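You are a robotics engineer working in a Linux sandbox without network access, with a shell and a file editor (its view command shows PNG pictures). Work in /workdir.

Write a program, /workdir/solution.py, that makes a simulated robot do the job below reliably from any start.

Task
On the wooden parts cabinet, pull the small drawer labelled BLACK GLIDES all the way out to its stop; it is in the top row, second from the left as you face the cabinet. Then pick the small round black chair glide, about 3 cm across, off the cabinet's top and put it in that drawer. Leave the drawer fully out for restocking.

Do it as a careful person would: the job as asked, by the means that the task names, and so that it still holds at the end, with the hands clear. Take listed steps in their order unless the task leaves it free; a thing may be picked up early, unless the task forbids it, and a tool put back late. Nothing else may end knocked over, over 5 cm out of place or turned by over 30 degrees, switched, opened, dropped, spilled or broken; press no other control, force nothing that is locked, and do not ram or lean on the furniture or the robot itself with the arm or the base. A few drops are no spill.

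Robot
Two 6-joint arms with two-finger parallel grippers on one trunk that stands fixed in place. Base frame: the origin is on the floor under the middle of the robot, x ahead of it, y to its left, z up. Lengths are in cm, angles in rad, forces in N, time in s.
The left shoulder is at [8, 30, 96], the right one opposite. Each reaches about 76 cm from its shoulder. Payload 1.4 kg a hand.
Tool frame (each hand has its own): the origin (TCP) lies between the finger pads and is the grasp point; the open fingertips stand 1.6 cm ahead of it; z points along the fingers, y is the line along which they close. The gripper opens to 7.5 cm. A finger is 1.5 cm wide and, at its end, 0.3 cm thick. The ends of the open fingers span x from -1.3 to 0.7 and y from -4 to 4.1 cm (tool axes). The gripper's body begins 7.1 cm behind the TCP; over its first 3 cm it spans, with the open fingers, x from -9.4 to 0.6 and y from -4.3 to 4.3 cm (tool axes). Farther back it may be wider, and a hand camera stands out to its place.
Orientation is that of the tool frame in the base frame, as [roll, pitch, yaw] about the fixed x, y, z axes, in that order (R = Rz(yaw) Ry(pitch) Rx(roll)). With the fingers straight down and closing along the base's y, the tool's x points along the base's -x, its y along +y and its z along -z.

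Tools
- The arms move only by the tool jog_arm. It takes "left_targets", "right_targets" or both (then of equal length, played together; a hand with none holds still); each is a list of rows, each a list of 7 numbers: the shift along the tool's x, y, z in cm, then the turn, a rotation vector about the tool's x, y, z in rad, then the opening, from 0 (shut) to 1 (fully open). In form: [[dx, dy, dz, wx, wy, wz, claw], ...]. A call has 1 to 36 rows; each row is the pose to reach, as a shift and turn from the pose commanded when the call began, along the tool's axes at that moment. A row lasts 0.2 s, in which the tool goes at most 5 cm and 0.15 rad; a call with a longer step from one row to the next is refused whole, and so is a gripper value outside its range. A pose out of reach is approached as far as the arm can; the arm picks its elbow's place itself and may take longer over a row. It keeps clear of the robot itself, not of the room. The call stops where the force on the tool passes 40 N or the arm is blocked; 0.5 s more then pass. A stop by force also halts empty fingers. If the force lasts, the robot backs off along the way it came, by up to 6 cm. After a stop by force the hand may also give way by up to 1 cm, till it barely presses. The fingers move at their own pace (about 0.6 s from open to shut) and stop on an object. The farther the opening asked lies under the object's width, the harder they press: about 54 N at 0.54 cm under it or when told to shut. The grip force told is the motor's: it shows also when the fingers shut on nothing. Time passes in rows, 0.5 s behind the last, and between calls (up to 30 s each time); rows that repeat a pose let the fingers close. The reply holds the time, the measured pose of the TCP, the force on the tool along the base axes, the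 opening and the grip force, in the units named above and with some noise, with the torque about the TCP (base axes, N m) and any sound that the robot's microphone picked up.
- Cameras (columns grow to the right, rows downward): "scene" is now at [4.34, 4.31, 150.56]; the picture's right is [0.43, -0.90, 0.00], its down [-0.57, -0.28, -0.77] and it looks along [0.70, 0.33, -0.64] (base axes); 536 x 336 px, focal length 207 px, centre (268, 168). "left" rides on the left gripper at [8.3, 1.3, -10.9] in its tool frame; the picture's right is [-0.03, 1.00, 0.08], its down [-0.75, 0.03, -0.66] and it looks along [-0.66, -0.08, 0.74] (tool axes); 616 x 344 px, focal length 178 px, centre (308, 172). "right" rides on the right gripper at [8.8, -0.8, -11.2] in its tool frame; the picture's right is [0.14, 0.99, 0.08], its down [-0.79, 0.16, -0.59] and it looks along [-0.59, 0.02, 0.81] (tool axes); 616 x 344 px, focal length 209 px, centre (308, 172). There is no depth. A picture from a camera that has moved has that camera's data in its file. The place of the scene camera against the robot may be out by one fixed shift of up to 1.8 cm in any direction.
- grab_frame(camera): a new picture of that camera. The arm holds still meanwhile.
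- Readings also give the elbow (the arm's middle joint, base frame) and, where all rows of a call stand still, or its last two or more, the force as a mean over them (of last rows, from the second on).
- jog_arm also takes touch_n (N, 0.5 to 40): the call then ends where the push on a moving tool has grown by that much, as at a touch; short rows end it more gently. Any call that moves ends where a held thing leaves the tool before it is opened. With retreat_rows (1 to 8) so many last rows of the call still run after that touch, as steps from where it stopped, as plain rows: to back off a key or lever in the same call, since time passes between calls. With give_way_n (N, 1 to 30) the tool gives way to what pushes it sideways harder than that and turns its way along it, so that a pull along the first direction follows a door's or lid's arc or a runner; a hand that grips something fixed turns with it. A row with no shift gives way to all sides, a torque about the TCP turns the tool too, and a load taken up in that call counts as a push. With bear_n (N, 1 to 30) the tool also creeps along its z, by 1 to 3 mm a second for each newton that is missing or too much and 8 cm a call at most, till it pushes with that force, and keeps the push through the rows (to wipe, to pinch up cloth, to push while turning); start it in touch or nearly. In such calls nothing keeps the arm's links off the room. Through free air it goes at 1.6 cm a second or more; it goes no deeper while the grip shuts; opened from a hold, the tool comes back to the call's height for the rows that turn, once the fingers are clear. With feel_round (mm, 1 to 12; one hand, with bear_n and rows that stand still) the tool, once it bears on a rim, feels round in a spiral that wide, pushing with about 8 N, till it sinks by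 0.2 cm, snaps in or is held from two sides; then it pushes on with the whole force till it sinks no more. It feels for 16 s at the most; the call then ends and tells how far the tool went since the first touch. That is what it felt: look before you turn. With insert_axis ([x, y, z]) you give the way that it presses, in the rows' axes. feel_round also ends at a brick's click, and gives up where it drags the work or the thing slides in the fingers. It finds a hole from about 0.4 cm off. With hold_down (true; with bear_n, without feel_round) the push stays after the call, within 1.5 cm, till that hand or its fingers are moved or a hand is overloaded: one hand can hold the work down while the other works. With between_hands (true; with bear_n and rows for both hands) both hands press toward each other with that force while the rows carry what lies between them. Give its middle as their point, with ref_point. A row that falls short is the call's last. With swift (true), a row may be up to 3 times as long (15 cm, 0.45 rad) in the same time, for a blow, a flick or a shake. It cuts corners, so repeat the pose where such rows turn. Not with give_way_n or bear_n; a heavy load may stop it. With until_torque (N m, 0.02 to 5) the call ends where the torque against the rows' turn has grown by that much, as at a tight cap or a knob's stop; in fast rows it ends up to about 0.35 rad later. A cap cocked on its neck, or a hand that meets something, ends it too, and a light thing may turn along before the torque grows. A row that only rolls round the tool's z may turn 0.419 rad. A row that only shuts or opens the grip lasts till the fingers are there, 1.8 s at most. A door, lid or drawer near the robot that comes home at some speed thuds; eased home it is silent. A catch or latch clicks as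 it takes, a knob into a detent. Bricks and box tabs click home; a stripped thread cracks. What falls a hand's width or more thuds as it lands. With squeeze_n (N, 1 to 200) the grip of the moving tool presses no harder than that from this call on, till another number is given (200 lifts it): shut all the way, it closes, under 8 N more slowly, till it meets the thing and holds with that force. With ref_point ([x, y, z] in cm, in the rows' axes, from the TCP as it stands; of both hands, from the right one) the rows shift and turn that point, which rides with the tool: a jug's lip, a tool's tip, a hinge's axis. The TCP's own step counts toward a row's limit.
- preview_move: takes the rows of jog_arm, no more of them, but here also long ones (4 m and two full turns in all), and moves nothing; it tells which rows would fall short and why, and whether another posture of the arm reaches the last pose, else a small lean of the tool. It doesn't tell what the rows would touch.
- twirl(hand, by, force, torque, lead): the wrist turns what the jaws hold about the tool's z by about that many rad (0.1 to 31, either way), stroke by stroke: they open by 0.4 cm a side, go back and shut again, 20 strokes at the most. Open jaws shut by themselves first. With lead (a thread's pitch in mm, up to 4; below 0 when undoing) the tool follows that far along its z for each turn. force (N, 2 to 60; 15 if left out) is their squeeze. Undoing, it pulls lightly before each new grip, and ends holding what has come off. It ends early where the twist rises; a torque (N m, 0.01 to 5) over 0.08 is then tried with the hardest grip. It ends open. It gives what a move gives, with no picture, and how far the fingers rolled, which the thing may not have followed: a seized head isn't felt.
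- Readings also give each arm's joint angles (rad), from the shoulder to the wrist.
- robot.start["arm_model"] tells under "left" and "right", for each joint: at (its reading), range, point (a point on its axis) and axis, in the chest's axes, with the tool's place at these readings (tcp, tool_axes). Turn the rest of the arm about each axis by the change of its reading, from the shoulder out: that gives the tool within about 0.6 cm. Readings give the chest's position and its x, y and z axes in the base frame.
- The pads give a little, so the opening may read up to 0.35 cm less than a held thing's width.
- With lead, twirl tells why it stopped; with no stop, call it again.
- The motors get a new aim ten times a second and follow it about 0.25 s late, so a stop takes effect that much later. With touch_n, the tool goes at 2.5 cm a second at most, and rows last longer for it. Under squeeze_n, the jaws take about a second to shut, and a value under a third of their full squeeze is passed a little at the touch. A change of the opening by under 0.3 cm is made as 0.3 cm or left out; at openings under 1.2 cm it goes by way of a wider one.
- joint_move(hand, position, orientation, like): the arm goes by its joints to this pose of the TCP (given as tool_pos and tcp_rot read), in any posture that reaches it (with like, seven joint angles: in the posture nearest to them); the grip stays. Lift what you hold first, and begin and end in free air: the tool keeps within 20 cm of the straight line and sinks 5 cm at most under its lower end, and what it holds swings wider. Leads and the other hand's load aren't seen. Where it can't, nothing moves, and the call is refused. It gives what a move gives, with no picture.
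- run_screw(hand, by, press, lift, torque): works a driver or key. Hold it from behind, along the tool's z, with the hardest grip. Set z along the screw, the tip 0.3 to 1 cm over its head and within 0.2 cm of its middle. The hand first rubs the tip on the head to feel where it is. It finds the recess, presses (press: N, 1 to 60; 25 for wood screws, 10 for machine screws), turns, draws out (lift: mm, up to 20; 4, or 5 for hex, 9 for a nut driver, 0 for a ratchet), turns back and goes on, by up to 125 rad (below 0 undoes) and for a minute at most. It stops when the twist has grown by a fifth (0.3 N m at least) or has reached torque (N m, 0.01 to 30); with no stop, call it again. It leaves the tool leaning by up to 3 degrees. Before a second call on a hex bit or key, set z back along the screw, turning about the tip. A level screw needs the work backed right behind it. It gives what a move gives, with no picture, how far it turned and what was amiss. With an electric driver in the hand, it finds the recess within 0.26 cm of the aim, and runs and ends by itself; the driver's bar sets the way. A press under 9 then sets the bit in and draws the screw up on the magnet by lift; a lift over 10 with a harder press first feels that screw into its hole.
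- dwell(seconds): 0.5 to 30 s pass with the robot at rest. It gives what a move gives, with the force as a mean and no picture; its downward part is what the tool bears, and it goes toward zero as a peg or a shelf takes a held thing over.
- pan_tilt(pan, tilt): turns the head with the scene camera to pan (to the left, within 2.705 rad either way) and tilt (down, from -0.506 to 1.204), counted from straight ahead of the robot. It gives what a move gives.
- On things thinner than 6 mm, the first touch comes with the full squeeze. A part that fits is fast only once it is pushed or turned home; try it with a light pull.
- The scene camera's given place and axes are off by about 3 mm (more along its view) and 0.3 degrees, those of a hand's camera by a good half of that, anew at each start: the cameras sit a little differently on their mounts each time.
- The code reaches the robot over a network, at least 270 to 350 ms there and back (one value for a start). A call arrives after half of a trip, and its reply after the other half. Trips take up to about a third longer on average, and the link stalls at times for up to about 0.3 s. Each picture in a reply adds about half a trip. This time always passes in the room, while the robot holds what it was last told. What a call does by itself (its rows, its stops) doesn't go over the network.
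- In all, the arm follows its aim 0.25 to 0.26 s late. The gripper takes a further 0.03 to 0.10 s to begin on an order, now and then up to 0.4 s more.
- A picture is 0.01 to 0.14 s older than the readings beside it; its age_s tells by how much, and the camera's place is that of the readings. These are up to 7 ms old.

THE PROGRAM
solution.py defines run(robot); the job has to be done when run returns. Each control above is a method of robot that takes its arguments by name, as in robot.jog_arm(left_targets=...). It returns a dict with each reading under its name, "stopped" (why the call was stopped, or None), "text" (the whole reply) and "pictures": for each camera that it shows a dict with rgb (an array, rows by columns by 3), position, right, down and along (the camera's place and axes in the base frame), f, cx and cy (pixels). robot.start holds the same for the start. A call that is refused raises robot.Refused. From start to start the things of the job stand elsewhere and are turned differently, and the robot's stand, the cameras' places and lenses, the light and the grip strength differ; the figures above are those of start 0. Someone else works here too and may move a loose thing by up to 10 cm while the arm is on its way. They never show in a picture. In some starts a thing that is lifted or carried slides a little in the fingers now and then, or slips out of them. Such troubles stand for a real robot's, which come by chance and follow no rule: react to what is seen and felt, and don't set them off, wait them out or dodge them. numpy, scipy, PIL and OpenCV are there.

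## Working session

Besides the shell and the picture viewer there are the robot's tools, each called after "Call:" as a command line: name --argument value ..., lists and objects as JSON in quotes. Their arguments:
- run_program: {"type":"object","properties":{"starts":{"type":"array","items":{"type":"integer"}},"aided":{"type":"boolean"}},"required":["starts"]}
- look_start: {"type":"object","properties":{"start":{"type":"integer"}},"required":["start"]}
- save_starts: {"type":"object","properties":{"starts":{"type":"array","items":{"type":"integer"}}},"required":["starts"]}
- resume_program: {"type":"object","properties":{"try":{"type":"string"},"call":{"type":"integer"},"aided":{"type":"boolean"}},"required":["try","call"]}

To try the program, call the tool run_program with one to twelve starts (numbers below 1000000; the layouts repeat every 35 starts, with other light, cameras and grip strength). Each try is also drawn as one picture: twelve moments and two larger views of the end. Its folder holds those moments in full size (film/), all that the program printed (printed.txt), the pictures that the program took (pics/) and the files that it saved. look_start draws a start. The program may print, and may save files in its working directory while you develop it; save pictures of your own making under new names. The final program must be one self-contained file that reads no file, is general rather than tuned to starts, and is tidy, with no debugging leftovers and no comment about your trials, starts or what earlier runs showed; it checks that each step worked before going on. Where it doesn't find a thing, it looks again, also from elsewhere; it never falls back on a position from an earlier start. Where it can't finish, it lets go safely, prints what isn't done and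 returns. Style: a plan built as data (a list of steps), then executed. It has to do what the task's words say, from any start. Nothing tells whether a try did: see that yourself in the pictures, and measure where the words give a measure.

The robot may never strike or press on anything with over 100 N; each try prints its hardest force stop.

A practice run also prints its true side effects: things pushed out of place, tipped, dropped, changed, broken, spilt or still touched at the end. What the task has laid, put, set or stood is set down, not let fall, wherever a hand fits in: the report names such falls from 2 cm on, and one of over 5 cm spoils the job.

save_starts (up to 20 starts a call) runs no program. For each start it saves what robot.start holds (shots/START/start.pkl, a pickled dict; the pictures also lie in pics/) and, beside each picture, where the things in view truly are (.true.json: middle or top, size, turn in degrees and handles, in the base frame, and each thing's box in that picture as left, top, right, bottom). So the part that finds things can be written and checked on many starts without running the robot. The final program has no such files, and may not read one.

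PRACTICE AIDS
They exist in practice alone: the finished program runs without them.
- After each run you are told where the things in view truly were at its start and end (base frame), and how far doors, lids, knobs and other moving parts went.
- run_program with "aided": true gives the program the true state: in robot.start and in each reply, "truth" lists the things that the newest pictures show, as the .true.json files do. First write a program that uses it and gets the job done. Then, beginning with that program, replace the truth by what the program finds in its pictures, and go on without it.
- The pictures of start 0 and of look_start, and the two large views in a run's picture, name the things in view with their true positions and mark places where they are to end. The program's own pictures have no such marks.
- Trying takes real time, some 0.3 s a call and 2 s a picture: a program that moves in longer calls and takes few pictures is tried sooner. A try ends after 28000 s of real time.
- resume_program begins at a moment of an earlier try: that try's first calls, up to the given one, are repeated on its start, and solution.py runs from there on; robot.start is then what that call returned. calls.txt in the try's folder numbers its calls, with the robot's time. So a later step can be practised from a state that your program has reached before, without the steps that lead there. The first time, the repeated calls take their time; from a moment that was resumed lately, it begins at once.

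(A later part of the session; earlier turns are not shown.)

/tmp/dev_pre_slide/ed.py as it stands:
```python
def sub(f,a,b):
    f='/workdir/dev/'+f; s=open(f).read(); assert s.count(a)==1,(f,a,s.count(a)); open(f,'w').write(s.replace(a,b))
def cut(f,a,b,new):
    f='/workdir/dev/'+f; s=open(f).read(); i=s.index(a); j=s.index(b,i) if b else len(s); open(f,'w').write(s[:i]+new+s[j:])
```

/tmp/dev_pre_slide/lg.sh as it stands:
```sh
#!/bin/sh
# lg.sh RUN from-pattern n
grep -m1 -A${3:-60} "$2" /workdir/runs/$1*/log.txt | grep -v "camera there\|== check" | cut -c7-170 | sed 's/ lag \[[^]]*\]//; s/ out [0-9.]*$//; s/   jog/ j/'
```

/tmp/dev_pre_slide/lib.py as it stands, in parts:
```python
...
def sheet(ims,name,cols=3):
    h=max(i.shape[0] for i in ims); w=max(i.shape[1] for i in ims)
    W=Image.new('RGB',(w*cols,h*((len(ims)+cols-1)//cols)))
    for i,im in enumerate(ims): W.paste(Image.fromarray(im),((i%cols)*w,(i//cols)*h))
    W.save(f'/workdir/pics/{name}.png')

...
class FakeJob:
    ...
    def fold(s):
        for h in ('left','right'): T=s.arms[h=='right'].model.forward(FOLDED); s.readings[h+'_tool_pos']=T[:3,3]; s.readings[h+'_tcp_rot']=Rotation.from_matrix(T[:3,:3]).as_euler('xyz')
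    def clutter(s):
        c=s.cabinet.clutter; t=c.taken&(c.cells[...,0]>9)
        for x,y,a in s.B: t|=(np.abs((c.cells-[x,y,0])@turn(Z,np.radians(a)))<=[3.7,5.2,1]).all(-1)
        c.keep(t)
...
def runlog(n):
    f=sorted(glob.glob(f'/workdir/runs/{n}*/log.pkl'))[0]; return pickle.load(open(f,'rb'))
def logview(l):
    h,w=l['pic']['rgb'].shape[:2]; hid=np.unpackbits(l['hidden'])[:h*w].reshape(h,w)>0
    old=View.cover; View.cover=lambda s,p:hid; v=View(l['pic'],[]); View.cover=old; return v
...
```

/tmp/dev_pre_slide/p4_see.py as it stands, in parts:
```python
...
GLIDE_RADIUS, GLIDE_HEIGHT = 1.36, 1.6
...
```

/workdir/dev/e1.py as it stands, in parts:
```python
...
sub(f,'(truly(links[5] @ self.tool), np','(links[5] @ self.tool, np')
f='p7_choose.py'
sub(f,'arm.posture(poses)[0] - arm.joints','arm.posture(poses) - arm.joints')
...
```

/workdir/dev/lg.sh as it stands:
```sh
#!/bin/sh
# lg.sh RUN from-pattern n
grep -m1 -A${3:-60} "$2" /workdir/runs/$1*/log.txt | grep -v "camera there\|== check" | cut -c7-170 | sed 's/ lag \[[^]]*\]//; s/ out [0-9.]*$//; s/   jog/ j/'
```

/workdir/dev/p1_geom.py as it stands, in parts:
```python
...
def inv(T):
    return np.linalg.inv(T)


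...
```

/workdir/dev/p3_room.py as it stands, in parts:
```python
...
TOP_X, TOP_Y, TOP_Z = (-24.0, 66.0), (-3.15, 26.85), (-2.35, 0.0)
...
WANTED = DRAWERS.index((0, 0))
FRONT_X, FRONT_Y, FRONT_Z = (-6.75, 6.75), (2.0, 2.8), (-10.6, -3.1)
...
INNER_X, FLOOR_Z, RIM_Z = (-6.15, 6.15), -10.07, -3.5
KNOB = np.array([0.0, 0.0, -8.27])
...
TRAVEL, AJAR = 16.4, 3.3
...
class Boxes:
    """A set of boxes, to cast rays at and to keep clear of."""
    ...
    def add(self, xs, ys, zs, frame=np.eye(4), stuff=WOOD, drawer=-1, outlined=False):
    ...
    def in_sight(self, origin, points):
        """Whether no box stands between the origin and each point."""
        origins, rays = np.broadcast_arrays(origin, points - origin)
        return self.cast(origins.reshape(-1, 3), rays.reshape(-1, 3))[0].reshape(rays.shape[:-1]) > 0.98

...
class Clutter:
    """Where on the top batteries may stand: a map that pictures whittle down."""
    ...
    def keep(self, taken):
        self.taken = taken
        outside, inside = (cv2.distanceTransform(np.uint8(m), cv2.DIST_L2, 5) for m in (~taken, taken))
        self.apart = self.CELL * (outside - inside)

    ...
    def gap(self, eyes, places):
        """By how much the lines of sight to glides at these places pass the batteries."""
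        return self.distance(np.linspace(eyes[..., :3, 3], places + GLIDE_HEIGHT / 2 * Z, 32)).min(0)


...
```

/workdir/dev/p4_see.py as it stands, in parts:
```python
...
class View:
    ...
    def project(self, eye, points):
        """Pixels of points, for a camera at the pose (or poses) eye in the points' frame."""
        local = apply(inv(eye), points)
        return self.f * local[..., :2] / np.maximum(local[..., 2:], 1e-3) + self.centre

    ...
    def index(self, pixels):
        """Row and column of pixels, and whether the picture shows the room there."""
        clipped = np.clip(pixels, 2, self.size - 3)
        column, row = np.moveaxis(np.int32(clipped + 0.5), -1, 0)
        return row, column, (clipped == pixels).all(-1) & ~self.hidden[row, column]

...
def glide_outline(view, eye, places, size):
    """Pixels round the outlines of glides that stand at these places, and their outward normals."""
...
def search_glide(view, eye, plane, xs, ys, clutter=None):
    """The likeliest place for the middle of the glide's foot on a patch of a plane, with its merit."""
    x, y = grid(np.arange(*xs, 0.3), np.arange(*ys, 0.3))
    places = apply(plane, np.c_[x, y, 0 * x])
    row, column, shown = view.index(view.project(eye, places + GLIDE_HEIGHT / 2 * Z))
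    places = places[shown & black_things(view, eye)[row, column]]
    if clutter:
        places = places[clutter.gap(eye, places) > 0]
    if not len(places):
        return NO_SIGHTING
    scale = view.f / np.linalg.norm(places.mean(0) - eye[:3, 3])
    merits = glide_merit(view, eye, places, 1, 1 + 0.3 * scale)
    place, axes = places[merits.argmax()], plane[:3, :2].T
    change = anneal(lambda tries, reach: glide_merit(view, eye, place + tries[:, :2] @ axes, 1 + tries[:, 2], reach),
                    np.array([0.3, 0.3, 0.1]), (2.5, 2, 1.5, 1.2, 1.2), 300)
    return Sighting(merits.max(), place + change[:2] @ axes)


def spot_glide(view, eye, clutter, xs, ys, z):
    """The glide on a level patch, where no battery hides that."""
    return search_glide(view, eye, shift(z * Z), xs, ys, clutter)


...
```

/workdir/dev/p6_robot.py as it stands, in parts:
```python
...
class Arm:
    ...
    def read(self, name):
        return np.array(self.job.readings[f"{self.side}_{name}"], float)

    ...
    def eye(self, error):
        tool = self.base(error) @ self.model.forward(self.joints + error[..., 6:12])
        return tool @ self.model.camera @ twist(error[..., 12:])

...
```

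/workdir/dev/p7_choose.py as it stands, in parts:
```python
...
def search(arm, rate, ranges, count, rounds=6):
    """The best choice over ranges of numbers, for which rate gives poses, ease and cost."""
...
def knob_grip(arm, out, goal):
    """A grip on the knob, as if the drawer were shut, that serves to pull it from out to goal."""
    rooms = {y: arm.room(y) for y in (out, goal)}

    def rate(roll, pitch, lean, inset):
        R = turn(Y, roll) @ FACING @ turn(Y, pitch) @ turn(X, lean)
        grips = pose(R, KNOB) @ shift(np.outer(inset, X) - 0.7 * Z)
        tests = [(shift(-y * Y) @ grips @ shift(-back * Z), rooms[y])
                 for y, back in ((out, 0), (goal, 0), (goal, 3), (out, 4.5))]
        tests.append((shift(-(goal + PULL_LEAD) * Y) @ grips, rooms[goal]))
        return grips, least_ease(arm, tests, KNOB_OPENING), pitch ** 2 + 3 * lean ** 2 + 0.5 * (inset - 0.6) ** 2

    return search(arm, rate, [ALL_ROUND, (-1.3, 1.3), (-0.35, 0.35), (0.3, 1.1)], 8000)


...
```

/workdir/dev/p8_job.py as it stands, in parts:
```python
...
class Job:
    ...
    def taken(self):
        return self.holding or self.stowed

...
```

```bash
cd /workdir/dev; ./lg.sh 031_start1056 "== pull the" 40 | sed -n '8,32p'; echo ...; ./lg.sh 031_start1056 "== carry" 28
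```

```text
 j l 2  [-0.1,-6.19,-8.46] F [-2,-2,3] w 4.0 
 j l 3 T [-0.05,-5.03,-8.45] F [-3,-5,4] w 4.0 
 j l 3  [-0.18,-3.97,-8.59] F [-2,-4,2] w 4.0 
 j l 1  [-0.14,-3.96,-8.91] F [-1,-3,2] w 4.0 
 j l 3  [-0.13,-3.96,-9.04] F [-2,-2,2] w 2.09 
 j l 4  [0.09,-6.29,-9.02] F [2,8,-0] w 2.09 
 j l 2  [0.05,-6.25,-9.05] F [0,2,0] w 2.09 
 j l 3  [0.03,-6.28,-9.03] F [-0,1,-0] w 3.97 
 j l 6 T [0.01,-9.11,-9.42] F [1,1,-3] w 3.97 
 CHOOSE nd can get at the knob [('l',0.79,0.15),('r',1.03,0.2),('l',1.29,0.24),('r',1.17,0.14)] -> l [-0.3,-0.8,-8.6] z[-0.05,0.99,-0.1] y[-0.79,0.03,0.62]
 j l 6  [-0.24,-10.61,-8.12] F [-2,-1,3] w 3.97 
 LOOK 4 l q 0.95 d [-0.12,0.09,0.03] [0.1,0,0.1] dq [-0.7,-0.7,-1.3]
 j l 4 T [-0.12,-9.07,-8.1] F [-2,-1,3] w 3.97 
 LOOK 5 l q 0.92 d [0.06,-0.04,-0] [-0,0,-0.2] dq [-0.7,-0.7,-1.3]
 j l 3  [-0.14,-8.21,-8.23] F [-1,-3,2] w 3.97 
 j l 3 T [-0.17,-7.21,-8.21] F [-1,-3,2] w 3.97 
 j l 3  [-0.26,-5.99,-8.4] F [-2,-3,2] w 3.97 
 j l 1  [-0.26,-6,-8.4] F [-2,-1,3] w 3.97 
 j l 1  [-0.27,-6.04,-8.49] F [0,0,3] w 3.97 
 j l 3  [-0.25,-6.06,-8.54] F [-1,-1,3] w 2.12 
 j l 7  [-0.1,-11.32,-8.55] F [2,8,0] w 2.12 
 j l 2  [-0.12,-11.27,-8.58] F [-2,1,-1] w 2.12 
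 j l 3  [-0.13,-11.3,-8.64] F [1,2,-1] w 4.03 
 j l 6 T [-0.08,-14.02,-8.98] F [0,3,-2] w 4.03 
 CHOOSE nd can get at the knob [('l',0.88,0.18),('r',0.97,0.16)] -> l [-0.7,-0.9,-8.2] z[-0.26,0.93,-0.25] y[-0.17,0.21,0.96]
...
 == carry the glide to the drawer carry_glide
 CHOOSE 't get into the drawer [('l',1.35,0.23)] -> l [0.6,-7.4,-7.9] z[0.45,0.17,-0.88] y[-0.02,0.98,0.18]
 j l 18  [0.47,-8.61,4.16] F [-5,-8,-4] w 2.44 
 == set the glide down in it set_glide_down
 LOOK 14 l q 0.53 0.44 0.36 d [0.03,0.05,0.1] [0.2,-0.1,-0] dq [-0.9,-1,-0.9]
 j l 5 T [0.58,-8.32,2.54] F [1,1,1] w 2.44 
 LOOK 15 l q 0.55 0.37 0.37 d [-0.01,-0.02,0.02] [-0,0,-0] dq [-0.9,-1,-0.8]
 j l 16 T [0.77,-7.61,-4.95] F [1,-1,2] w 2.44 
 j l 2  [0.79,-7.61,-5.42] F [-1,-1,2] w 2.44 
 j l 2  [0.73,-7.67,-5.97] F [0,0,1] w 2.44 
 j l 2  [0.8,-7.62,-6.47] F [1,3,2] w 2.44 
 j l 2  [0.76,-7.6,-6.9] F [-1,-2,2] w 2.44 
 j l 2  [0.81,-7.57,-7.45] F [-0,-0,2] w 2.44 
 j l 2  [0.82,-7.54,-7.65] F [-0,0,4] w 2.44 
 j l 2  [0.82,-7.52,-7.67] F [1,2,8] w 2.44 
 j l 3  [0.82,-7.5,-7.66] F [-0,-1,2] w 2.44 
 j l 3  [0.79,-7.54,-7.81] F [-1,-2,1] w 3.45 
 j l 9 T [0.54,-7.96,-5.03] F [-0,-1,-2] w 3.45 
 j l 9  [0.47,-8.38,3.35] F [1,3,-1] w 3.45 
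 j l 11  [1.15,-10.5,5.89] F [2,2,2] w 3.45 
 j l 3  [1.15,-10.5,5.88] F [-2,-1,-1] w 7.45 
 LOOK 16 l q 0.83 0.73 d [0.05,-0.03,-0.02] [-0,-0.1,0] dq [-0.9,-1,-0.8]
 GLIDE 16 [1.24,-7.53,-10.07] 0.77
 == leave the drawer fully out drawer_is_out
 j l 8  [0.25,-19.4,5.97] F [6,4,4] w 7.45 
```

```bash
cd /workdir/dev; grep "==\|GLIDE\|CHOOSE\|FAILED" ../runs/031_start1063/log.txt | grep -v "camera there" | sed -n '8,70p' | cut -c1-170; grep -c "out of reach" ../runs/031*/log.txt
```

```text
  76.7 == find the glide find_glide
  86.7 GLIDE 5 [-14.94,22.16,0] 0.87
 102.8 GLIDE 6 [-14.84,22.02,0] 0.83
 102.8 == pick the glide up pick_glide
 102.8 CHOOSE he glide to the drawer [('l',1.22,0.24),('r',-2.16,-10.82)] -> l [-15,21.5,1.9] z[0.1,0.65,-0.76] y[-0.99,0.14,-0.01]
 120.2 GLIDE 7 None 0.0
 122.4 FAILED 0 the glide no longer lies where it was seen
 122.4 == find the glide find_glide
 131.4 GLIDE 8 [-4.79,21.06,0] 0.83
 146.8 GLIDE 9 [-5.37,21.26,0] 0.5
 146.8 == make room for the hand make_room
 154.7 GLIDE 10 [-14.53,27.21,0] 0.22
 170.6 GLIDE 11 [-5.08,20.96,0] 0.77
 176.9 GLIDE 12 [-4.98,21.09,0] 0.83
 193.6 GLIDE 13 [-24.45,18.51,0] 0.27
 193.6 == draw the glide within reach slide_glide
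 193.6 CHOOSE d can get at the glide [('l',0.86,-0.44),('r',-2.16,-11.05)] -> l [[-5,21,3],[-10,17,3],[-10,17,2]]
 223.7 GLIDE 15 [-4.77,20.88,0.07] 0.8
 226.6 GLIDE 16 [-4.76,20.87,0.07] 0.81
 236.8 GLIDE 17 [-4.75,20.88,0.15] 0.83
 252.5 == check glide_is_handy
 261.4 GLIDE 18 [3.18,27.04,0] 0.3
 277.2 GLIDE 19 [-5.6,27.03,0] 0.23
 292.5 GLIDE 20 [-4.82,21.03,0] 0.69
 292.5 CHOOSE re no hand can grip it [('l',0.23,-2.02),('r',-2.16,-10.8)]
 292.5 FAILED 1 the glide still lies where no hand can grip it
 292.5 == find the glide find_glide
 300.5 GLIDE 21 [-4.91,21.06,0] 0.76
 316.4 GLIDE 22 [-5.17,21.25,0] 0.58
 316.4 == make room for the hand make_room
 322.8 GLIDE 23 [-6.71,27.18,0] 0.2
 338.7 GLIDE 24 [-5.03,21.05,0] 0.77
 345.2 GLIDE 25 [-4.76,21.26,0] 0.83
 362.2 GLIDE 26 [1.97,10.8,0] 0.28
 362.2 == draw the glide within reach slide_glide
 362.2 CHOOSE d can get at the glide [('l',0.98,-0.55),('r',-2.16,-11.05)] -> l [[-6,21,3],[-11,20,3],[-11,20,2]]
 393.3 GLIDE 28 [-4.73,21.23,-0.03] 0.84
 396.4 GLIDE 29 [-4.79,21.3,0.05] 0.81
 405.0 GLIDE 30 [-4.94,21.36,0.11] 0.88
 421.8 == check glide_is_handy
 430.6 GLIDE 31 [-9,20.35,0] 0.85
 444.4 GLIDE 32 [-9.18,20.28,0] 0.86
 444.4 CHOOSE re no hand can grip it [('l',1.21,0.24),('r',-2.15,-10.81)] -> l [-9.5,19.7,1.9] z[0.33,0.56,-0.76] y[-0.87,0.49,-0.01]
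 444.4 == pick the glide up pick_glide
 444.4 CHOOSE he glide to the drawer [('l',1.24,0.21),('r',-2.15,-10.8)] -> l [-9.9,20.2,1.9] z[0.71,0.08,-0.7] y[-0.12,0.99,-0]
 466.3 GLIDE 33 [-9.12,20.24,0.11] 0.84
 470.7 GLIDE 34 [-9.13,20.23,0.1] 0.84
 477.3 GLIDE 35 [-9.17,20.54,0.15] 0.71
 480.2 GLIDE 36 [-9.19,20.74,0.08] 0.73
 485.0 == check glide_is_held
 485.0 == carry the glide to the drawer carry_glide
 485.0 CHOOSE 't get into the drawer [('l',1.09,0.07)] -> l [1.9,-9.5,-8.1] z[0.72,-0.15,-0.68] y[0.15,0.99,-0.06]
 497.2 == check glide_is_held
 497.2 == set the glide down in it set_glide_down
 529.7 == check glide_is_in
 537.5 GLIDE 39 [2.88,-10.29,-10.07] 0.5
 560.2 GLIDE 40 [2.78,-10,-10.07] 0.52
 565.4 GLIDE 41 [2.86,-10.2,-10.07] 0.66
 565.4 == leave the drawer fully out drawer_is_out
 573.3 == take the hands away clear_hands
../runs/031_start1055/log.txt:0
../runs/031_start1056/log.txt:0
../runs/031_start1057/log.txt:0
../runs/031_start1058/log.txt:0
../runs/031_start1059/log.txt:0
../runs/031_start1061/log.txt:0
../runs/031_start1063/log.txt:0
../runs/031_start1064/log.txt:0
../runs/031_start1066/log.txt:0
../runs/031_start1067/log.txt:0
../runs/031_start1068/log.txt:0
../runs/031_start1083/log.txt:0
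```

```bash
cd /workdir/dev; awk '$1>236 && $1<253' ../runs/031_start1063/log.txt | cut -c1-130; echo; awk '$1>404 && $1<422' ../runs/031_start1063/log.txt | cut -c1-130; echo; grep -B12 -A4 -m1 "check drawer_is_out" ../runs/031_start1056/log.txt | cut -c1-130; tail -8 ../runs/031_start1056/log.txt | grep LOOK; cat sh.py; python3 sh.py 031_start1063 "[17,30,39,40,41,36]"
```

```text
 236.8   jog l 1  [-5.27,20.84,3.86] lag [-0.1,0.1,-0.4] F [-3,-2,-3] w 0.0 
 236.8 GLIDE 17 [-4.75,20.88,0.15] 0.83
 238.9   jog l 2  [-5.23,20.86,3.89] lag [-0,0.1,0.1] F [4,2,2] w 0.0 
 240.2   jog l 2  [-5.3,20.82,3.23] lag [-0.1,0.1,-0] F [5,2,1] w 0.0 
 241.6   jog l 2  [-5.01,20.95,3.21] lag [0.2,0.2,0.4] F [8,6,3] w 0.0 
 242.9   jog l 2  [-4.74,21.13,3.15] lag [0.5,0.4,0.9] F [6,4,2] w 0.0 
 248.3   jog l 23  [-9.53,17.33,1.71] lag [0,0.2,-0.6] F [6,3,0] w 0.0 
 249.9   jog l 3 T [-9.43,17.41,2.72] lag [-0.1,0.1,-0.7] F [-4,-1,-2] w 0.0 
 252.5   jog l 8 T [-11.41,16.17,5.5] lag [0.1,0.2,-0.5] F [7,4,1] w 0.0 
 252.5 == check glide_is_handy
 252.5 CHOOSE bring its camera there [('l',1,1.17),('r',1,1.19)] -> l [-25.9,6.7,21.7] z[0.68,-0.15,-0.72] y[-0.65,-0.58,-0.49]

 405.0   jog l 1  [-5.68,20.91,3.57] lag [0.1,-0,0.5] F [3,2,2] w 0.0 
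 405.0 GLIDE 30 [-4.94,21.36,0.11] 0.88
 406.9   jog l 2  [-5.6,20.88,3.48] lag [0.2,-0.1,0.9] F [-0,-1,2] w 0.0 
 408.2   jog l 2  [-5.66,20.92,2.84] lag [0.1,-0,0.8] F [1,-1,3] w 0.0 
 409.6   jog l 2  [-5.59,20.95,2.6] lag [0.2,0,1] F [-0,-0,2] w 0.0 
 410.9   jog l 2  [-5.5,21,2.52] lag [0.3,0.1,1.4] F [-4,-2,4] w 0.0 
 416.1   jog l 22  [-10.21,20.2,2.53] lag [0.9,0.2,1.5] F [7,4,1] w 0.0 
 419.1   jog l 10 T [-10.16,20.31,3.55] lag [-0.2,-0,-1.1] F [-1,-1,-5] w 0.0 
 421.8   jog l 9 T [-12.24,18.42,6.62] lag [0.3,0.2,-0.2] F [4,3,0] w 0.0 
 421.8 == check glide_is_handy
 421.8 CHOOSE bring its camera there [('l',0.96,1.1),('r',1,1.16)] -> l [-25,7.7,18.3] z[0.54,0.15,-0.83] y[-0.18,0.98,0.06]

 104.9   jog l 1  [-0.75,-11.25,-7.95] lag [0.2,0,0.5] F [0,-1,2] w 4.03 
 106.0   jog l 1  [-0.77,-11.24,-8.1] lag [0.1,0.1,0.5] F [-1,-2,2] w 4.03 
 107.6   jog l 3  [-0.84,-11.31,-8.05] lag [0.1,0,0.6] F [-1,-1,1] w 2.09 
 109.6   jog l 6  [-0.66,-15.48,-8.01] lag [0.2,0.9,0.7] F [3,6,-0] w 2.09 
 110.8   jog l 2  [-0.65,-16.36,-8.02] lag [0.2,0.8,0.7] F [-1,7,2] w 2.09 
 112.0   jog l 2  [-0.68,-17.14,-8.01] lag [0.2,0.9,0.8] F [2,7,2] w 2.09 
 113.2   jog l 2  [-0.68,-17.69,-7.99] lag [0.2,1.1,0.8] F [1,11,1] w 2.09 
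 114.5   jog l 2  [-0.87,-18.15,-8.12] lag [0,1.5,0.7] F [-3,9,3] w 1.88 
 116.1   jog l 2  [-0.97,-20.16,-8.2] lag [-0,0.3,0.7] F [-1,1,-1] w 0.0 stopped in row 2 (left hand): the held thing left the too
 117.3   jog l 2  [-0.97,-20.16,-8.21] lag [-0,0.3,0.6] F [0,-0,1] w 0.0 
 119.3   jog l 3  [-0.99,-20.16,-8.19] lag [-0.1,0.3,0.7] F [-2,0,0] w 4.0 
 121.5   jog l 7 T [-0.27,-22.84,-7.34] lag [-0.1,0.4,0.7] F [-4,2,1] w 4.0 
 121.5 == check drawer_is_out
 121.5 CHOOSE bring its camera there [('l',1,0.89),('r',1,1.01)] -> l [-0.4,-20.9,5.2] z[-0.08,0.42,-0.9] y[-0.98,-0.17,0.01]
 134.9   jog l 26  [-0.35,-20.98,4.5] lag [0,-0.1,0] F [-1,-1,-4] w 4.0 
 136.9   jog l 3  [-0.36,-21.03,4.52] lag [-0,-0.1,0] F [0,-1,-3] w 7.51 
 136.9 LOOK 8 l q 0.95 d [0.05,-0.09,0.04] [-0.1,-0.1,0] dq [-1,-0.9,-1] out 16.15
 234.7 LOOK 17 l q 0.88 0.73 d [0,-0.03,-0.05] [-0,0.2,0] dq [-0.8,-1,-0.8] out 16.4
 243.3 LOOK 18 l q 0.95 d [-0.03,-0.01,0.11] [0.1,0,0] dq [-0.8,-0.9,-0.8] out 16.18
from lib import *
st,L=runlog(sys.argv[1]); idx=eval(sys.argv[2]); S=int(sys.argv[3]) if len(sys.argv)>3 else 1
sheet([show(L[i],i,S) for i in idx],'a',1 if S>1 else 2 if len(idx)<=6 else 3)
```

View /workdir/pics/a.png

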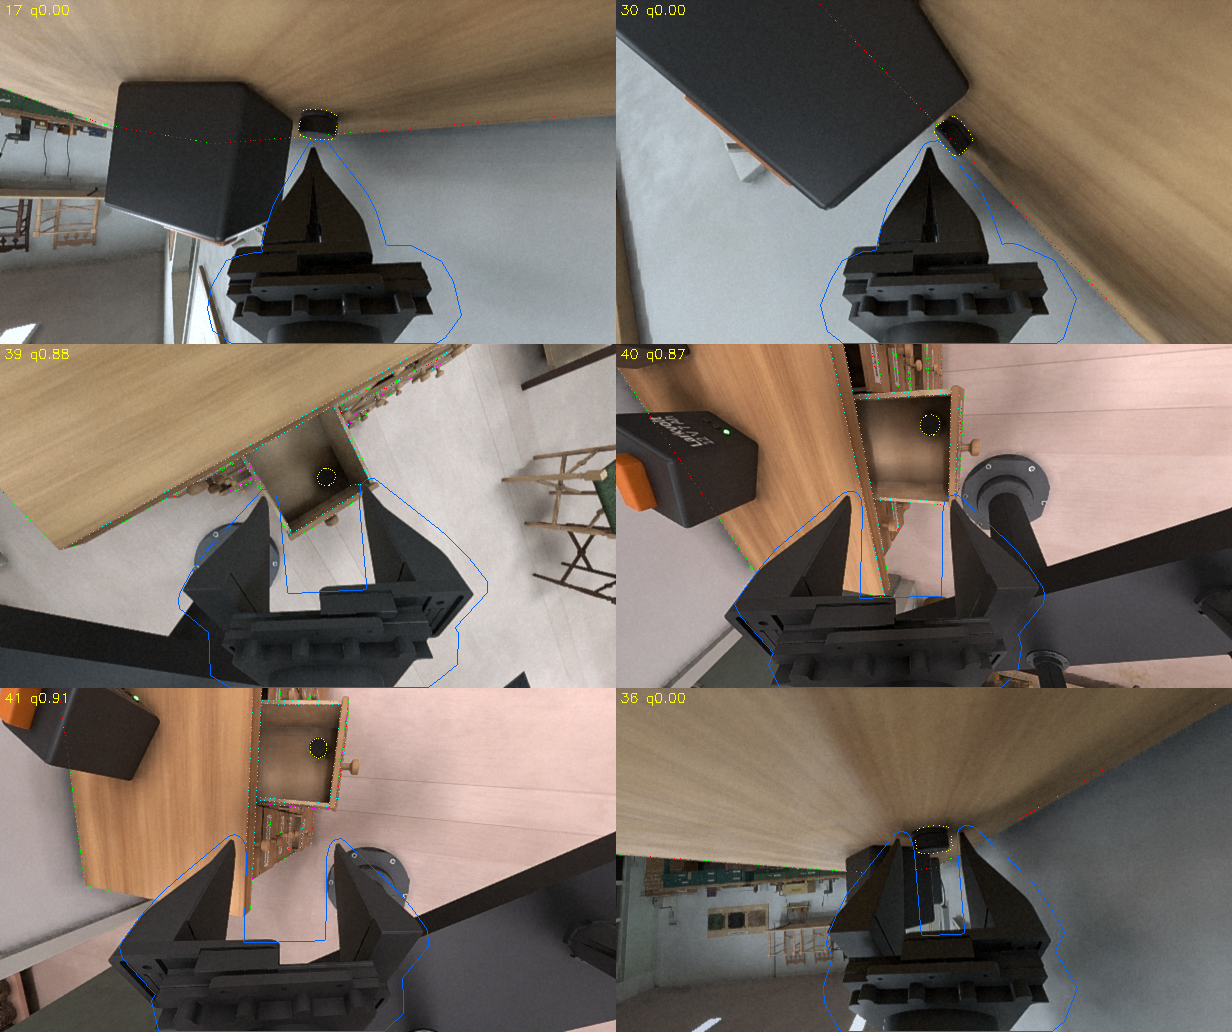

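```bash
cd /workdir/dev; sed -n '40,70p' lib.py | cut -c1-220; cat > t54.py <<'E'
from lib import *
import re
from multiprocessing import Pool
def one(d):
    name=d.split('/')[-1]
    try: st,L=runlog(name)
    except Exception: return []
    txt=open(d+'/log.txt').read(); m=re.search(r'([\d.]+) == carry',txt); m2=re.search(r'([\d.]+) == check glide_is_in',txt)
    if not m or not m2: return []
    R=[]
    for i,l in enumerate(L):
        if l['q']<.5 or l['out'][WANTED]<15 or float(m[1])<=l['t']<=float(m2[1]): continue
        v=logview(l); c=Clutter(); c.keep(c.taken&False); 
        if not v.index(v.project(l['eye'],np.array([[0,-8,-10.]])))[2][0] or l['eye'][2,3]<8: continue
        g=spot_glide(v,l['eye'],None,INNER_X,(FRONT_Y[1]-TRAVEL,TOP_Y[0]+6),FLOOR_Z)
        R.append((l['t']>float(m2[1]),bool(l.get('glides')),round(float(g[0]),2),name,i,None if g[1] is None else g[1].round(1).tolist()))
    return R
R=sum(Pool(8).map(one,sorted(glob.glob('/workdir/runs/02[4-9]_*')+glob.glob('/workdir/runs/031_*'))),[])
E=sorted([r for r in R if not r[0]],key=lambda r:-r[2]); print(len(E)); [print(e[2:]) for e in E[:8]]
F=sorted([r for r in R if r[0] and r[1]],key=lambda r:r[2]); print(len(F)); [print(e[2:]) for e in F[:8]]
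E
OMP_NUM_THREADS=1 python3 t54.py; grep -h -A12 "== check drawer_is_out\|== leave the" ../runs/0{25,28,29,31}*/log.txt | grep LOOK | sed 's/.* out //' | sort -n | uniq -c | head -8 | paste -sd' '; grep -l "held thing left" ../runs/0{2,3}*/log.txt
```

```text
    return d,C,g and np.r_[apply(Ci,g['centre']),g['size'][0]],sorted([tuple(np.r_[apply(Ci,t['centre'])[:2],(t['yaw']-yaw)%180].round(1).tolist()) for t in B.values()])
def rectv(v,e,o,a,b,na,nb,img=None):
    i,j=np.meshgrid(np.arange(na),np.arange(nb)); P=np.array(o)+i[...,None]*np.array(a)+j[...,None]*np.array(b)
    uv=v.project(e,P.reshape(-1,3)).reshape(nb,na,2).astype(np.float32)
    return cv2.remap(v.rgb if img is None else img,uv[...,0],uv[...,1],cv2.INTER_CUBIC)
class FakeJob:
    def __init__(s,n):
        d,C,g,B=truth(n); s.readings=dict(d); s.g=g; s.B=B
        if C is None: C=pickle.load(open('/workdir/dev/fits.pkl','rb'))[n][0]
        s.cabinet=Cabinet(C); s.arms=[Arm(s,h) for h in ('left','right')]
    def fold(s):
        for h in ('left','right'): T=s.arms[h=='right'].model.forward(FOLDED); s.readings[h+'_tool_pos']=T[:3,3]; s.readings[h+'_tcp_rot']=Rotation.from_matrix(T[:3,:3]).as_euler('xyz')
    def clutter(s):
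        c=s.cabinet.clutter; t=c.taken&(c.cells[...,0]>9)
        for x,y,a in s.B: t|=(np.abs((c.cells-[x,y,0])@turn(Z,np.radians(a)))<=[3.7,5.2,1]).all(-1)
        c.keep(t)
def why(a,T,op,room):
    q=a.posture(T); sp=np.minimum(q-a.model.low,a.model.high-q).min(); P,r=a.spheres(q,op); w=LEEWAY+.07*np.minimum(np.linalg.norm(P-T[:3,3],axis=1),25); e=(room(P)-r)/w; k=e.argmin()
    return f'j{np.minimum(q-a.model.low,a.model.high-q).argmin()} {sp:.2f} s{k} {e[k]:.2f} {P[k].round().astype(int)}'
def runlog(n):
    f=sorted(glob.glob(f'/workdir/runs/{n}*/log.pkl'))[0]; return pickle.load(open(f,'rb'))
def logview(l):
    h,w=l['pic']['rgb'].shape[:2]; hid=np.unpackbits(l['hidden'])[:h*w].reshape(h,w)>0
    old=View.cover; View.cover=lambda s,p:hid; v=View(l['pic'],[]); View.cover=old; return v
def show(l,i,S=1,eye=None,out=None):
    v=logview(l); cab=Cabinet(l['frame']); cab.out=l['out'] if out is None else out; e=l['eye'] if eye is None else eye
    im=draw(v,e,cab,S,f"{i} q{l['q']:.2f}")
    for a,g in l.get('glides',[]):
        if g is not None:
            for p in (glide_outline(v,e,np.array(g[0] if isinstance(g,tuple) else g)[None],1)[0][0]+.5)*S: cv2.circle(im,(int(p[0]),int(p[1])),S//2,(255,255,0),-1)
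    return im
      1 16.04       1 16.05       1 16.07       2 16.09       1 16.15       1 16.18       2 16.19       1 16.2
../runs/027_start15/log.txt
../runs/027_start85/log.txt
../runs/029_start1081/log.txt
../runs/031_start1056/log.txtmultiprocessing.pool.RemoteTraceback: 
"""
Traceback (most recent call last):
  File "/workdir/dev/t54.py", line 15, in one
    g=spot_glide(v,l['eye'],None,INNER_X,(FRONT_Y[1]-TRAVEL,TOP_Y[0]+6),FLOOR_Z)
  File "/workdir/dev/p4_see.py", line 296, in spot_glide
    return search_glide(view, eye, shift(z * Z), xs, ys, clutter)
  File "/workdir/dev/p4_see.py", line 281, in search_glide
    places = places[shown & black_things(view, eye)[row, column]]
                            ~~~~~~~~~~~~^^^^^^^^^^^
  File "/workdir/dev/p4_see.py", line 318, in black_things
    return (view.red < 0.6 * wood_colour(view, eye, view.red)) & (view.tint < 0.6 * wood_colour(view, eye, view.tint))
                             ~~~~~~~~~~~^^^^^^^^^^^^^^^^^^^^^
  File "/workdir/dev/p4_see.py", line 311, in wood_colour
    raise Failed("the picture doesn't show the cabinet's top")
lib.Failed: the picture doesn't show the cabinet's top
"""

The above exception was the direct cause of the following exception:

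Traceback (most recent call last):
  File "/workdir/dev/t54.py", line 18, in <module>
    R=sum(Pool(8).map(one,sorted(glob.glob('/workdir/runs/02[4-9]_*')+glob.glob('/workdir/runs/031_*'))),[])
          ~~~~~~~~~~~^^^^^^^^^^^^^^^^^^^^^^^^^^^^^^^^^^^^^^^^^^^^^^^^^^^^^^^^^^^^^^^^^^^^^^^^^^^^^^^^^^^
lib.Failed: the picture doesn't show the cabinet's top
```

```bash
cd /workdir/dev; python3 - <<'E'
s=open('t54.py').read()
s=s.replace("        g=spot_glide(v,l['eye'],None,INNER_X,(FRONT_Y[1]-TRAVEL,TOP_Y[0]+6),FLOOR_Z)\n","        try: g=spot_glide(v,l['eye'],None,INNER_X,(FRONT_Y[1]-TRAVEL,TOP_Y[0]+6),FLOOR_Z)\n        except Failed: continue\n")
open('t54.py','w').write(s)
E
OMP_NUM_THREADS=1 python3 t54.py; grep -B9 -A1 "held thing left" ../runs/029_start1081/log.txt | cut -c1-120; grep "at the knob" ../runs/029_start1081/log.txt | tail -1 | sed 's/.*->//'; echo; for f in ../runs/0{24,25,29,31}*/log.txt; do awk '/at the knob/{g=$0; sub(/.*->/,"",g); m=9} /check drawer_is_out/{print m,g; exit} / jog /{w=$0; sub(/.* w /,"",w); w+=0; if(w<m && w>0.5) m=w}' $f; done | sort -n | head -8
```

```text
244
(0.56, '025_start34', 8, [4.7, 2.3, -10.1])
(0.54, '025_start30', 7, [5.0, 2.5, -10.1])
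(0.53, '027_start120', 26, [0.6, -3.8, -10.1])
(0.52, '025_start28', 6, [-5.5, 0.4, -10.1])
(0.52, '025_start58', 7, [3.3, -1.5, -10.1])
(0.52, '027_start120', 74, [5.3, 0.6, -10.1])
(0.52, '031_start1055', 14, [3.2, -6.4, -10.1])
(0.51, '027_start120', 60, [-3.4, -1.9, -10.1])
57
(0.5, '031_start1063', 39, [2.8, -10.3, -10.1])
(0.51, '031_start1055', 19, [4.2, -10.0, -10.1])
(0.52, '029_start1055', 61, [1.0, -3.9, -10.1])
(0.52, '031_start1063', 40, [2.8, -10.0, -10.1])
(0.54, '031_start1064', 14, [2.0, -8.8, -10.1])
(0.55, '029_start1055', 55, [3.2, -10.0, -10.1])
(0.57, '029_start1055', 65, [3.1, -10.0, -10.1])
(0.57, '031_start1059', 13, [2.1, -10.1, -10.1])
  52.5   jog r 3 T [0.14,-5.16,-8.55] lag [-0.1,-0.2,0.4] F [1,-3,1] w 4.0 
  54.0   jog r 3  [0.29,-4,-8.65] lag [-0.1,-0.1,0.5] F [2,-4,2] w 4.0 
  55.1   jog r 1  [0.29,-4.01,-8.91] lag [-0,-0.1,0.4] F [1,-3,3] w 4.0 
  56.7   jog r 3  [0.32,-4.01,-8.91] lag [0,-0.1,0.4] F [3,-3,2] w 1.97 
  60.2   jog r 13  [0.22,-15.45,-9.04] lag [-0.1,0.6,0.3] F [-2,6,0] w 1.94 
  61.7   jog r 3  [0.23,-16.15,-9.07] lag [-0,0.7,0.3] F [0,5,-0] w 1.94 
  63.2   jog r 3  [0.24,-16.98,-9.07] lag [-0,0.7,0.3] F [-1,4,0] w 1.94 
  64.7   jog r 3  [0.23,-17.54,-9.08] lag [-0,1,0.3] F [-2,8,-0] w 1.94 
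  66.1   jog r 3  [0.23,-17.86,-9.16] lag [-0,1.4,0.3] F [-1,14,-1] w 1.8 
  67.8   jog r 3  [0.11,-19.81,-9.71] lag [-0.1,0.3,-0.3] F [-1,0,1] w 0.0 stopped in row 3 (right hand): the held thing
  69.1   jog r 2  [0.12,-19.82,-9.71] lag [-0.1,0.3,-0.3] F [0,0,-1] w 0.0 
 r [0.2,-0.8,-8.9] z[0.05,0.99,-0.14] y[-0.94,0,-0.34]

1.8  r [0.2,-0.8,-8.9] z[0.05,0.99,-0.14] y[-0.94,0,-0.34]
1.88  l [-0.7,-0.9,-8.2] z[-0.26,0.93,-0.25] y[-0.17,0.21,0.96]
1.92  l [0.4,-1,-8.2] z[0.51,0.86,0.02] y[0.09,-0.03,-1]
2.04  r [-0.6,-0.9,-8.1] z[-0.31,0.94,-0.13] y[0.06,0.16,0.99]
2.05  l [0.2,-0.9,-8.9] z[0.08,0.96,-0.29] y[-0.97,0,-0.26]
2.07  l [-0.4,-1,-8.3] z[-0.24,0.8,-0.55] y[-0.66,0.29,0.7]
2.07  l [-0.5,-0.6,-8.2] z[0.29,0.95,-0.11] y[0.05,0.09,0.99]
2.07  l [-0.5,-0.7,-8.7] z[0.16,0.98,-0.08] y[-0.79,0.18,0.59]
```

```bash
cd /workdir/dev; cat >> t54.py <<'E'
ims=[]
for r in E[:12]+F[:6]:
    st,L=runlog(r[3]); l=L[r[4]]; v=logview(l); S=4; im=cv2.resize(np.uint8(255*(v.rgb/255)**.7),None,fx=S,fy=S,interpolation=cv2.INTER_CUBIC)
    px=(glide_outline(v,l['eye'],np.array([r[5]]),1)[0][0]+.5)*S
    for p in px: cv2.circle(im,(int(p[0]),int(p[1])),0,(255,255,0),-1)
    p=px.mean(0).astype(int); im=np.pad(im,((100,100),(100,100),(0,0)))[p[1]:p[1]+200,p[0]:p[0]+200].copy(); cv2.putText(im,f'{r[0]} {r[2]}',(4,14),0,.5,(255,0,0),1); ims.append(im)
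sheet(ims,'a',6)
E
OMP_NUM_THREADS=1 python3 t54.py >/dev/null; cat > t55.py <<'E'
import re,glob,numpy as np
R=[]
for f in sorted(glob.glob('../runs/02[0-9]*/log.txt')+glob.glob('../runs/031*/log.txt')):
    g=None
    for ln in open(f):
        if 'at the knob' in ln and '->' in ln: z,y=[np.array(eval(x)) for x in re.findall(r'[zy](\[[^]]*\])',ln)]; g=1
        elif 'LOOK' in ln: out=float(ln.split()[-1])
        elif g and ' jog ' in ln:
            w=float(re.search(r' w ([\d.]+)',ln)[1])
            if w<3:
                p=np.array(eval(re.search(r'\[[^]]*\]',ln)[0])); d=np.array([0,-out,-8.27])-p; x=np.cross(y,z); R.append((w,d@x,d@y,d@z,x[1],y[1])); g=None
R=np.array(sorted(R)); np.set_printoptions(precision=2,suppress=True); print(len(R)); print(R[:9]); print(R[9:].mean(0),R[9:].std(0),R[9:].min(0),R[9:].max(0),sep='\n')
E
python3 t55.py
```

```text
74
[[ 1.94 -0.91  0.09  0.64 -0.51 -0.03]
 [ 1.97 -0.82  0.08  0.67 -0.15  0.  ]
 [ 2.05 -0.9   0.23  0.74 -0.3   0.  ]
 [ 2.07 -0.83 -0.12  0.65  0.02  0.22]
 [ 2.07 -0.83 -0.22  0.65 -0.3   0.16]
 [ 2.07 -0.81  0.1   0.7  -0.25  0.03]
 [ 2.07 -0.79 -0.15  0.67  0.01  0.18]
 [ 2.07 -0.76 -0.04  0.7  -0.08 -0.21]
 [ 2.07 -0.61 -0.14  0.6   0.01  0.2 ]]
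[ 2.11 -0.57 -0.08  0.66 -0.05  0.08]
[0.01 0.17 0.11 0.05 0.26 0.13]
[ 2.07 -1.04 -0.41  0.52 -0.53 -0.2 ]
[ 2.13 -0.23  0.27  0.76  0.74  0.29]
```

View /workdir/pics/a.png

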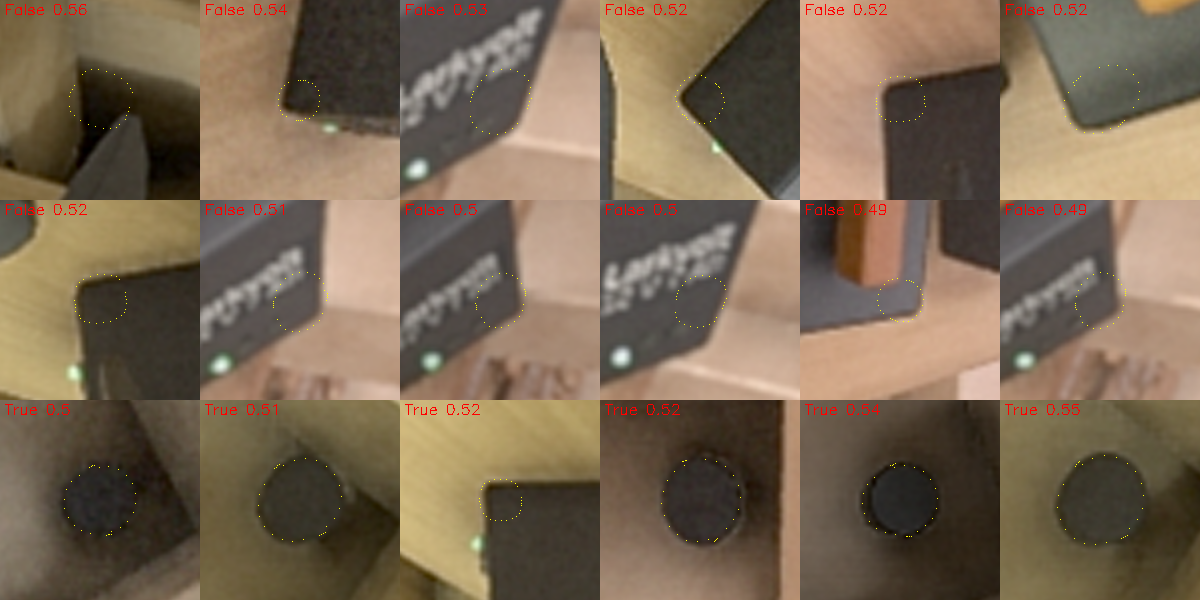

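```bash
cd /workdir/dev; cat > t56.py <<'E'
from lib import *
from multiprocessing import Pool
def one(n):
    j=FakeJob(n); j.fold(); j.clutter(); j.cabinet.seen[:]=True; R=[]
    for out,goal in ((0,TRAVEL),(0,6.5),(6.5,TRAVEL),(6.5,11.5),(11.5,TRAVEL),(16.2,TRAVEL)):
        c=max([knob_grip(a,out,goal) for a in j.arms],key=lambda c:c.merit); R+=[c.ease,(inv(c.pose)@np.r_[KNOB,1])[0]]
    return R
R=np.array(Pool(8).map(one,range(35))); np.set_printoptions(precision=2,suppress=True,linewidth=150)
print('ease min',R[:,::2].min(0),'med',np.median(R[:,::2],0)); print('inset',R[:,1::2].min(0),np.median(R[:,1::2],0))
E
export OMP_NUM_THREADS=1; python3 t56.py
python3 - <<'E'
from ed import *
sub('p7_choose.py','0.5 * (inset - 0.6) ** 2','3 * (inset - 0.45) ** 2')
sub('p7_choose.py','(0.3, 1.1)], 8000)','(0.2, 0.75)], 8000)')
sub('p4_see.py','''        places = places[clutter.gap(eye, places) > 0]
''','''        over_edge = Boxes().add(TOP_X, TOP_Y, TOP_Z).in_sight(eye[:3, 3], places + GLIDE_HEIGHT / 2 * Z)
        places = places[over_edge & (clutter.gap(eye, places) > 0)]
''')
sub('p4_see.py','"""The glide on a level patch, where no battery hides that."""','"""The glide on a level patch, where neither a battery nor the top hides that."""')
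s=open('t54.py').read()
s=s.replace("c.keep(c.taken&False); ","c.keep(np.unpackbits(l['taken'])[:c.taken.size].reshape(c.taken.shape)>0)").replace("l['eye'],None,INNER","l['eye'],c,INNER")
open('t54.py','w').write(s)
E
python3 t56.py; python3 t54.py
```

```text
ease min [-0.5   0.66  0.72  0.74  0.71  0.71] med [0.96 1.15 1.38 1.39 1.38 1.38]
inset [-0.95 -0.95 -1.02 -0.86 -1.08 -0.98] [-0.61 -0.67 -0.7  -0.73 -0.72 -0.73]
ease min [-0.5   0.65  0.61  0.65  0.63  0.63] med [0.92 1.09 1.32 1.34 1.32 1.32]
inset [-0.66 -0.55 -0.52 -0.54 -0.54 -0.54] [-0.45 -0.45 -0.46 -0.47 -0.47 -0.47]
244
(0.56, '025_start34', 8, [4.7, 2.3, -10.1])
(0.52, '027_start120', 26, [0.6, -3.8, -10.1])
(0.5, '027_start120', 43, [-3.9, -1.4, -10.1])
(0.41, '027_start120', 60, [-3.3, -1.9, -10.1])
(0.33, '029_start1062', 5, [-5.4, -0.2, -10.1])
(0.3, '025_start26', 9, [-4.3, -1.7, -10.1])
(0.3, '029_start1081', 4, [-5.3, 0.7, -10.1])
(0.29, '028_start155', 6, [-5.0, -2.1, -10.1])
57
(0.0, '029_start1055', 61, None)
(0.5, '031_start1063', 39, [2.8, -10.3, -10.1])
(0.51, '031_start1055', 19, [4.2, -10.0, -10.1])
(0.52, '031_start1063', 40, [2.8, -10.0, -10.1])
(0.54, '031_start1064', 14, [2.0, -8.8, -10.1])
(0.55, '029_start1055', 55, [3.2, -10.0, -10.1])
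(0.57, '029_start1055', 65, [3.1, -10.0, -10.1])
(0.57, '031_start1059', 13, [2.1, -10.1, -10.1])Traceback (most recent call last):
  File "/workdir/dev/t54.py", line 25, in <module>
    px=(glide_outline(v,l['eye'],np.array([r[5]]),1)[0][0]+.5)*S
        ~~~~~~~~~~~~~^^^^^^^^^^^^^^^^^^^^^^^^^^^^^^^
  File "/workdir/dev/p4_see.py", line 255, in glide_outline
    toward = eye[:3, 3] - places[:, None]
             ~~~~~~~~~~~^~~~~~~~~~~~~~~~~
TypeError: unsupported operand type(s) for -: 'float' and 'NoneType'
```

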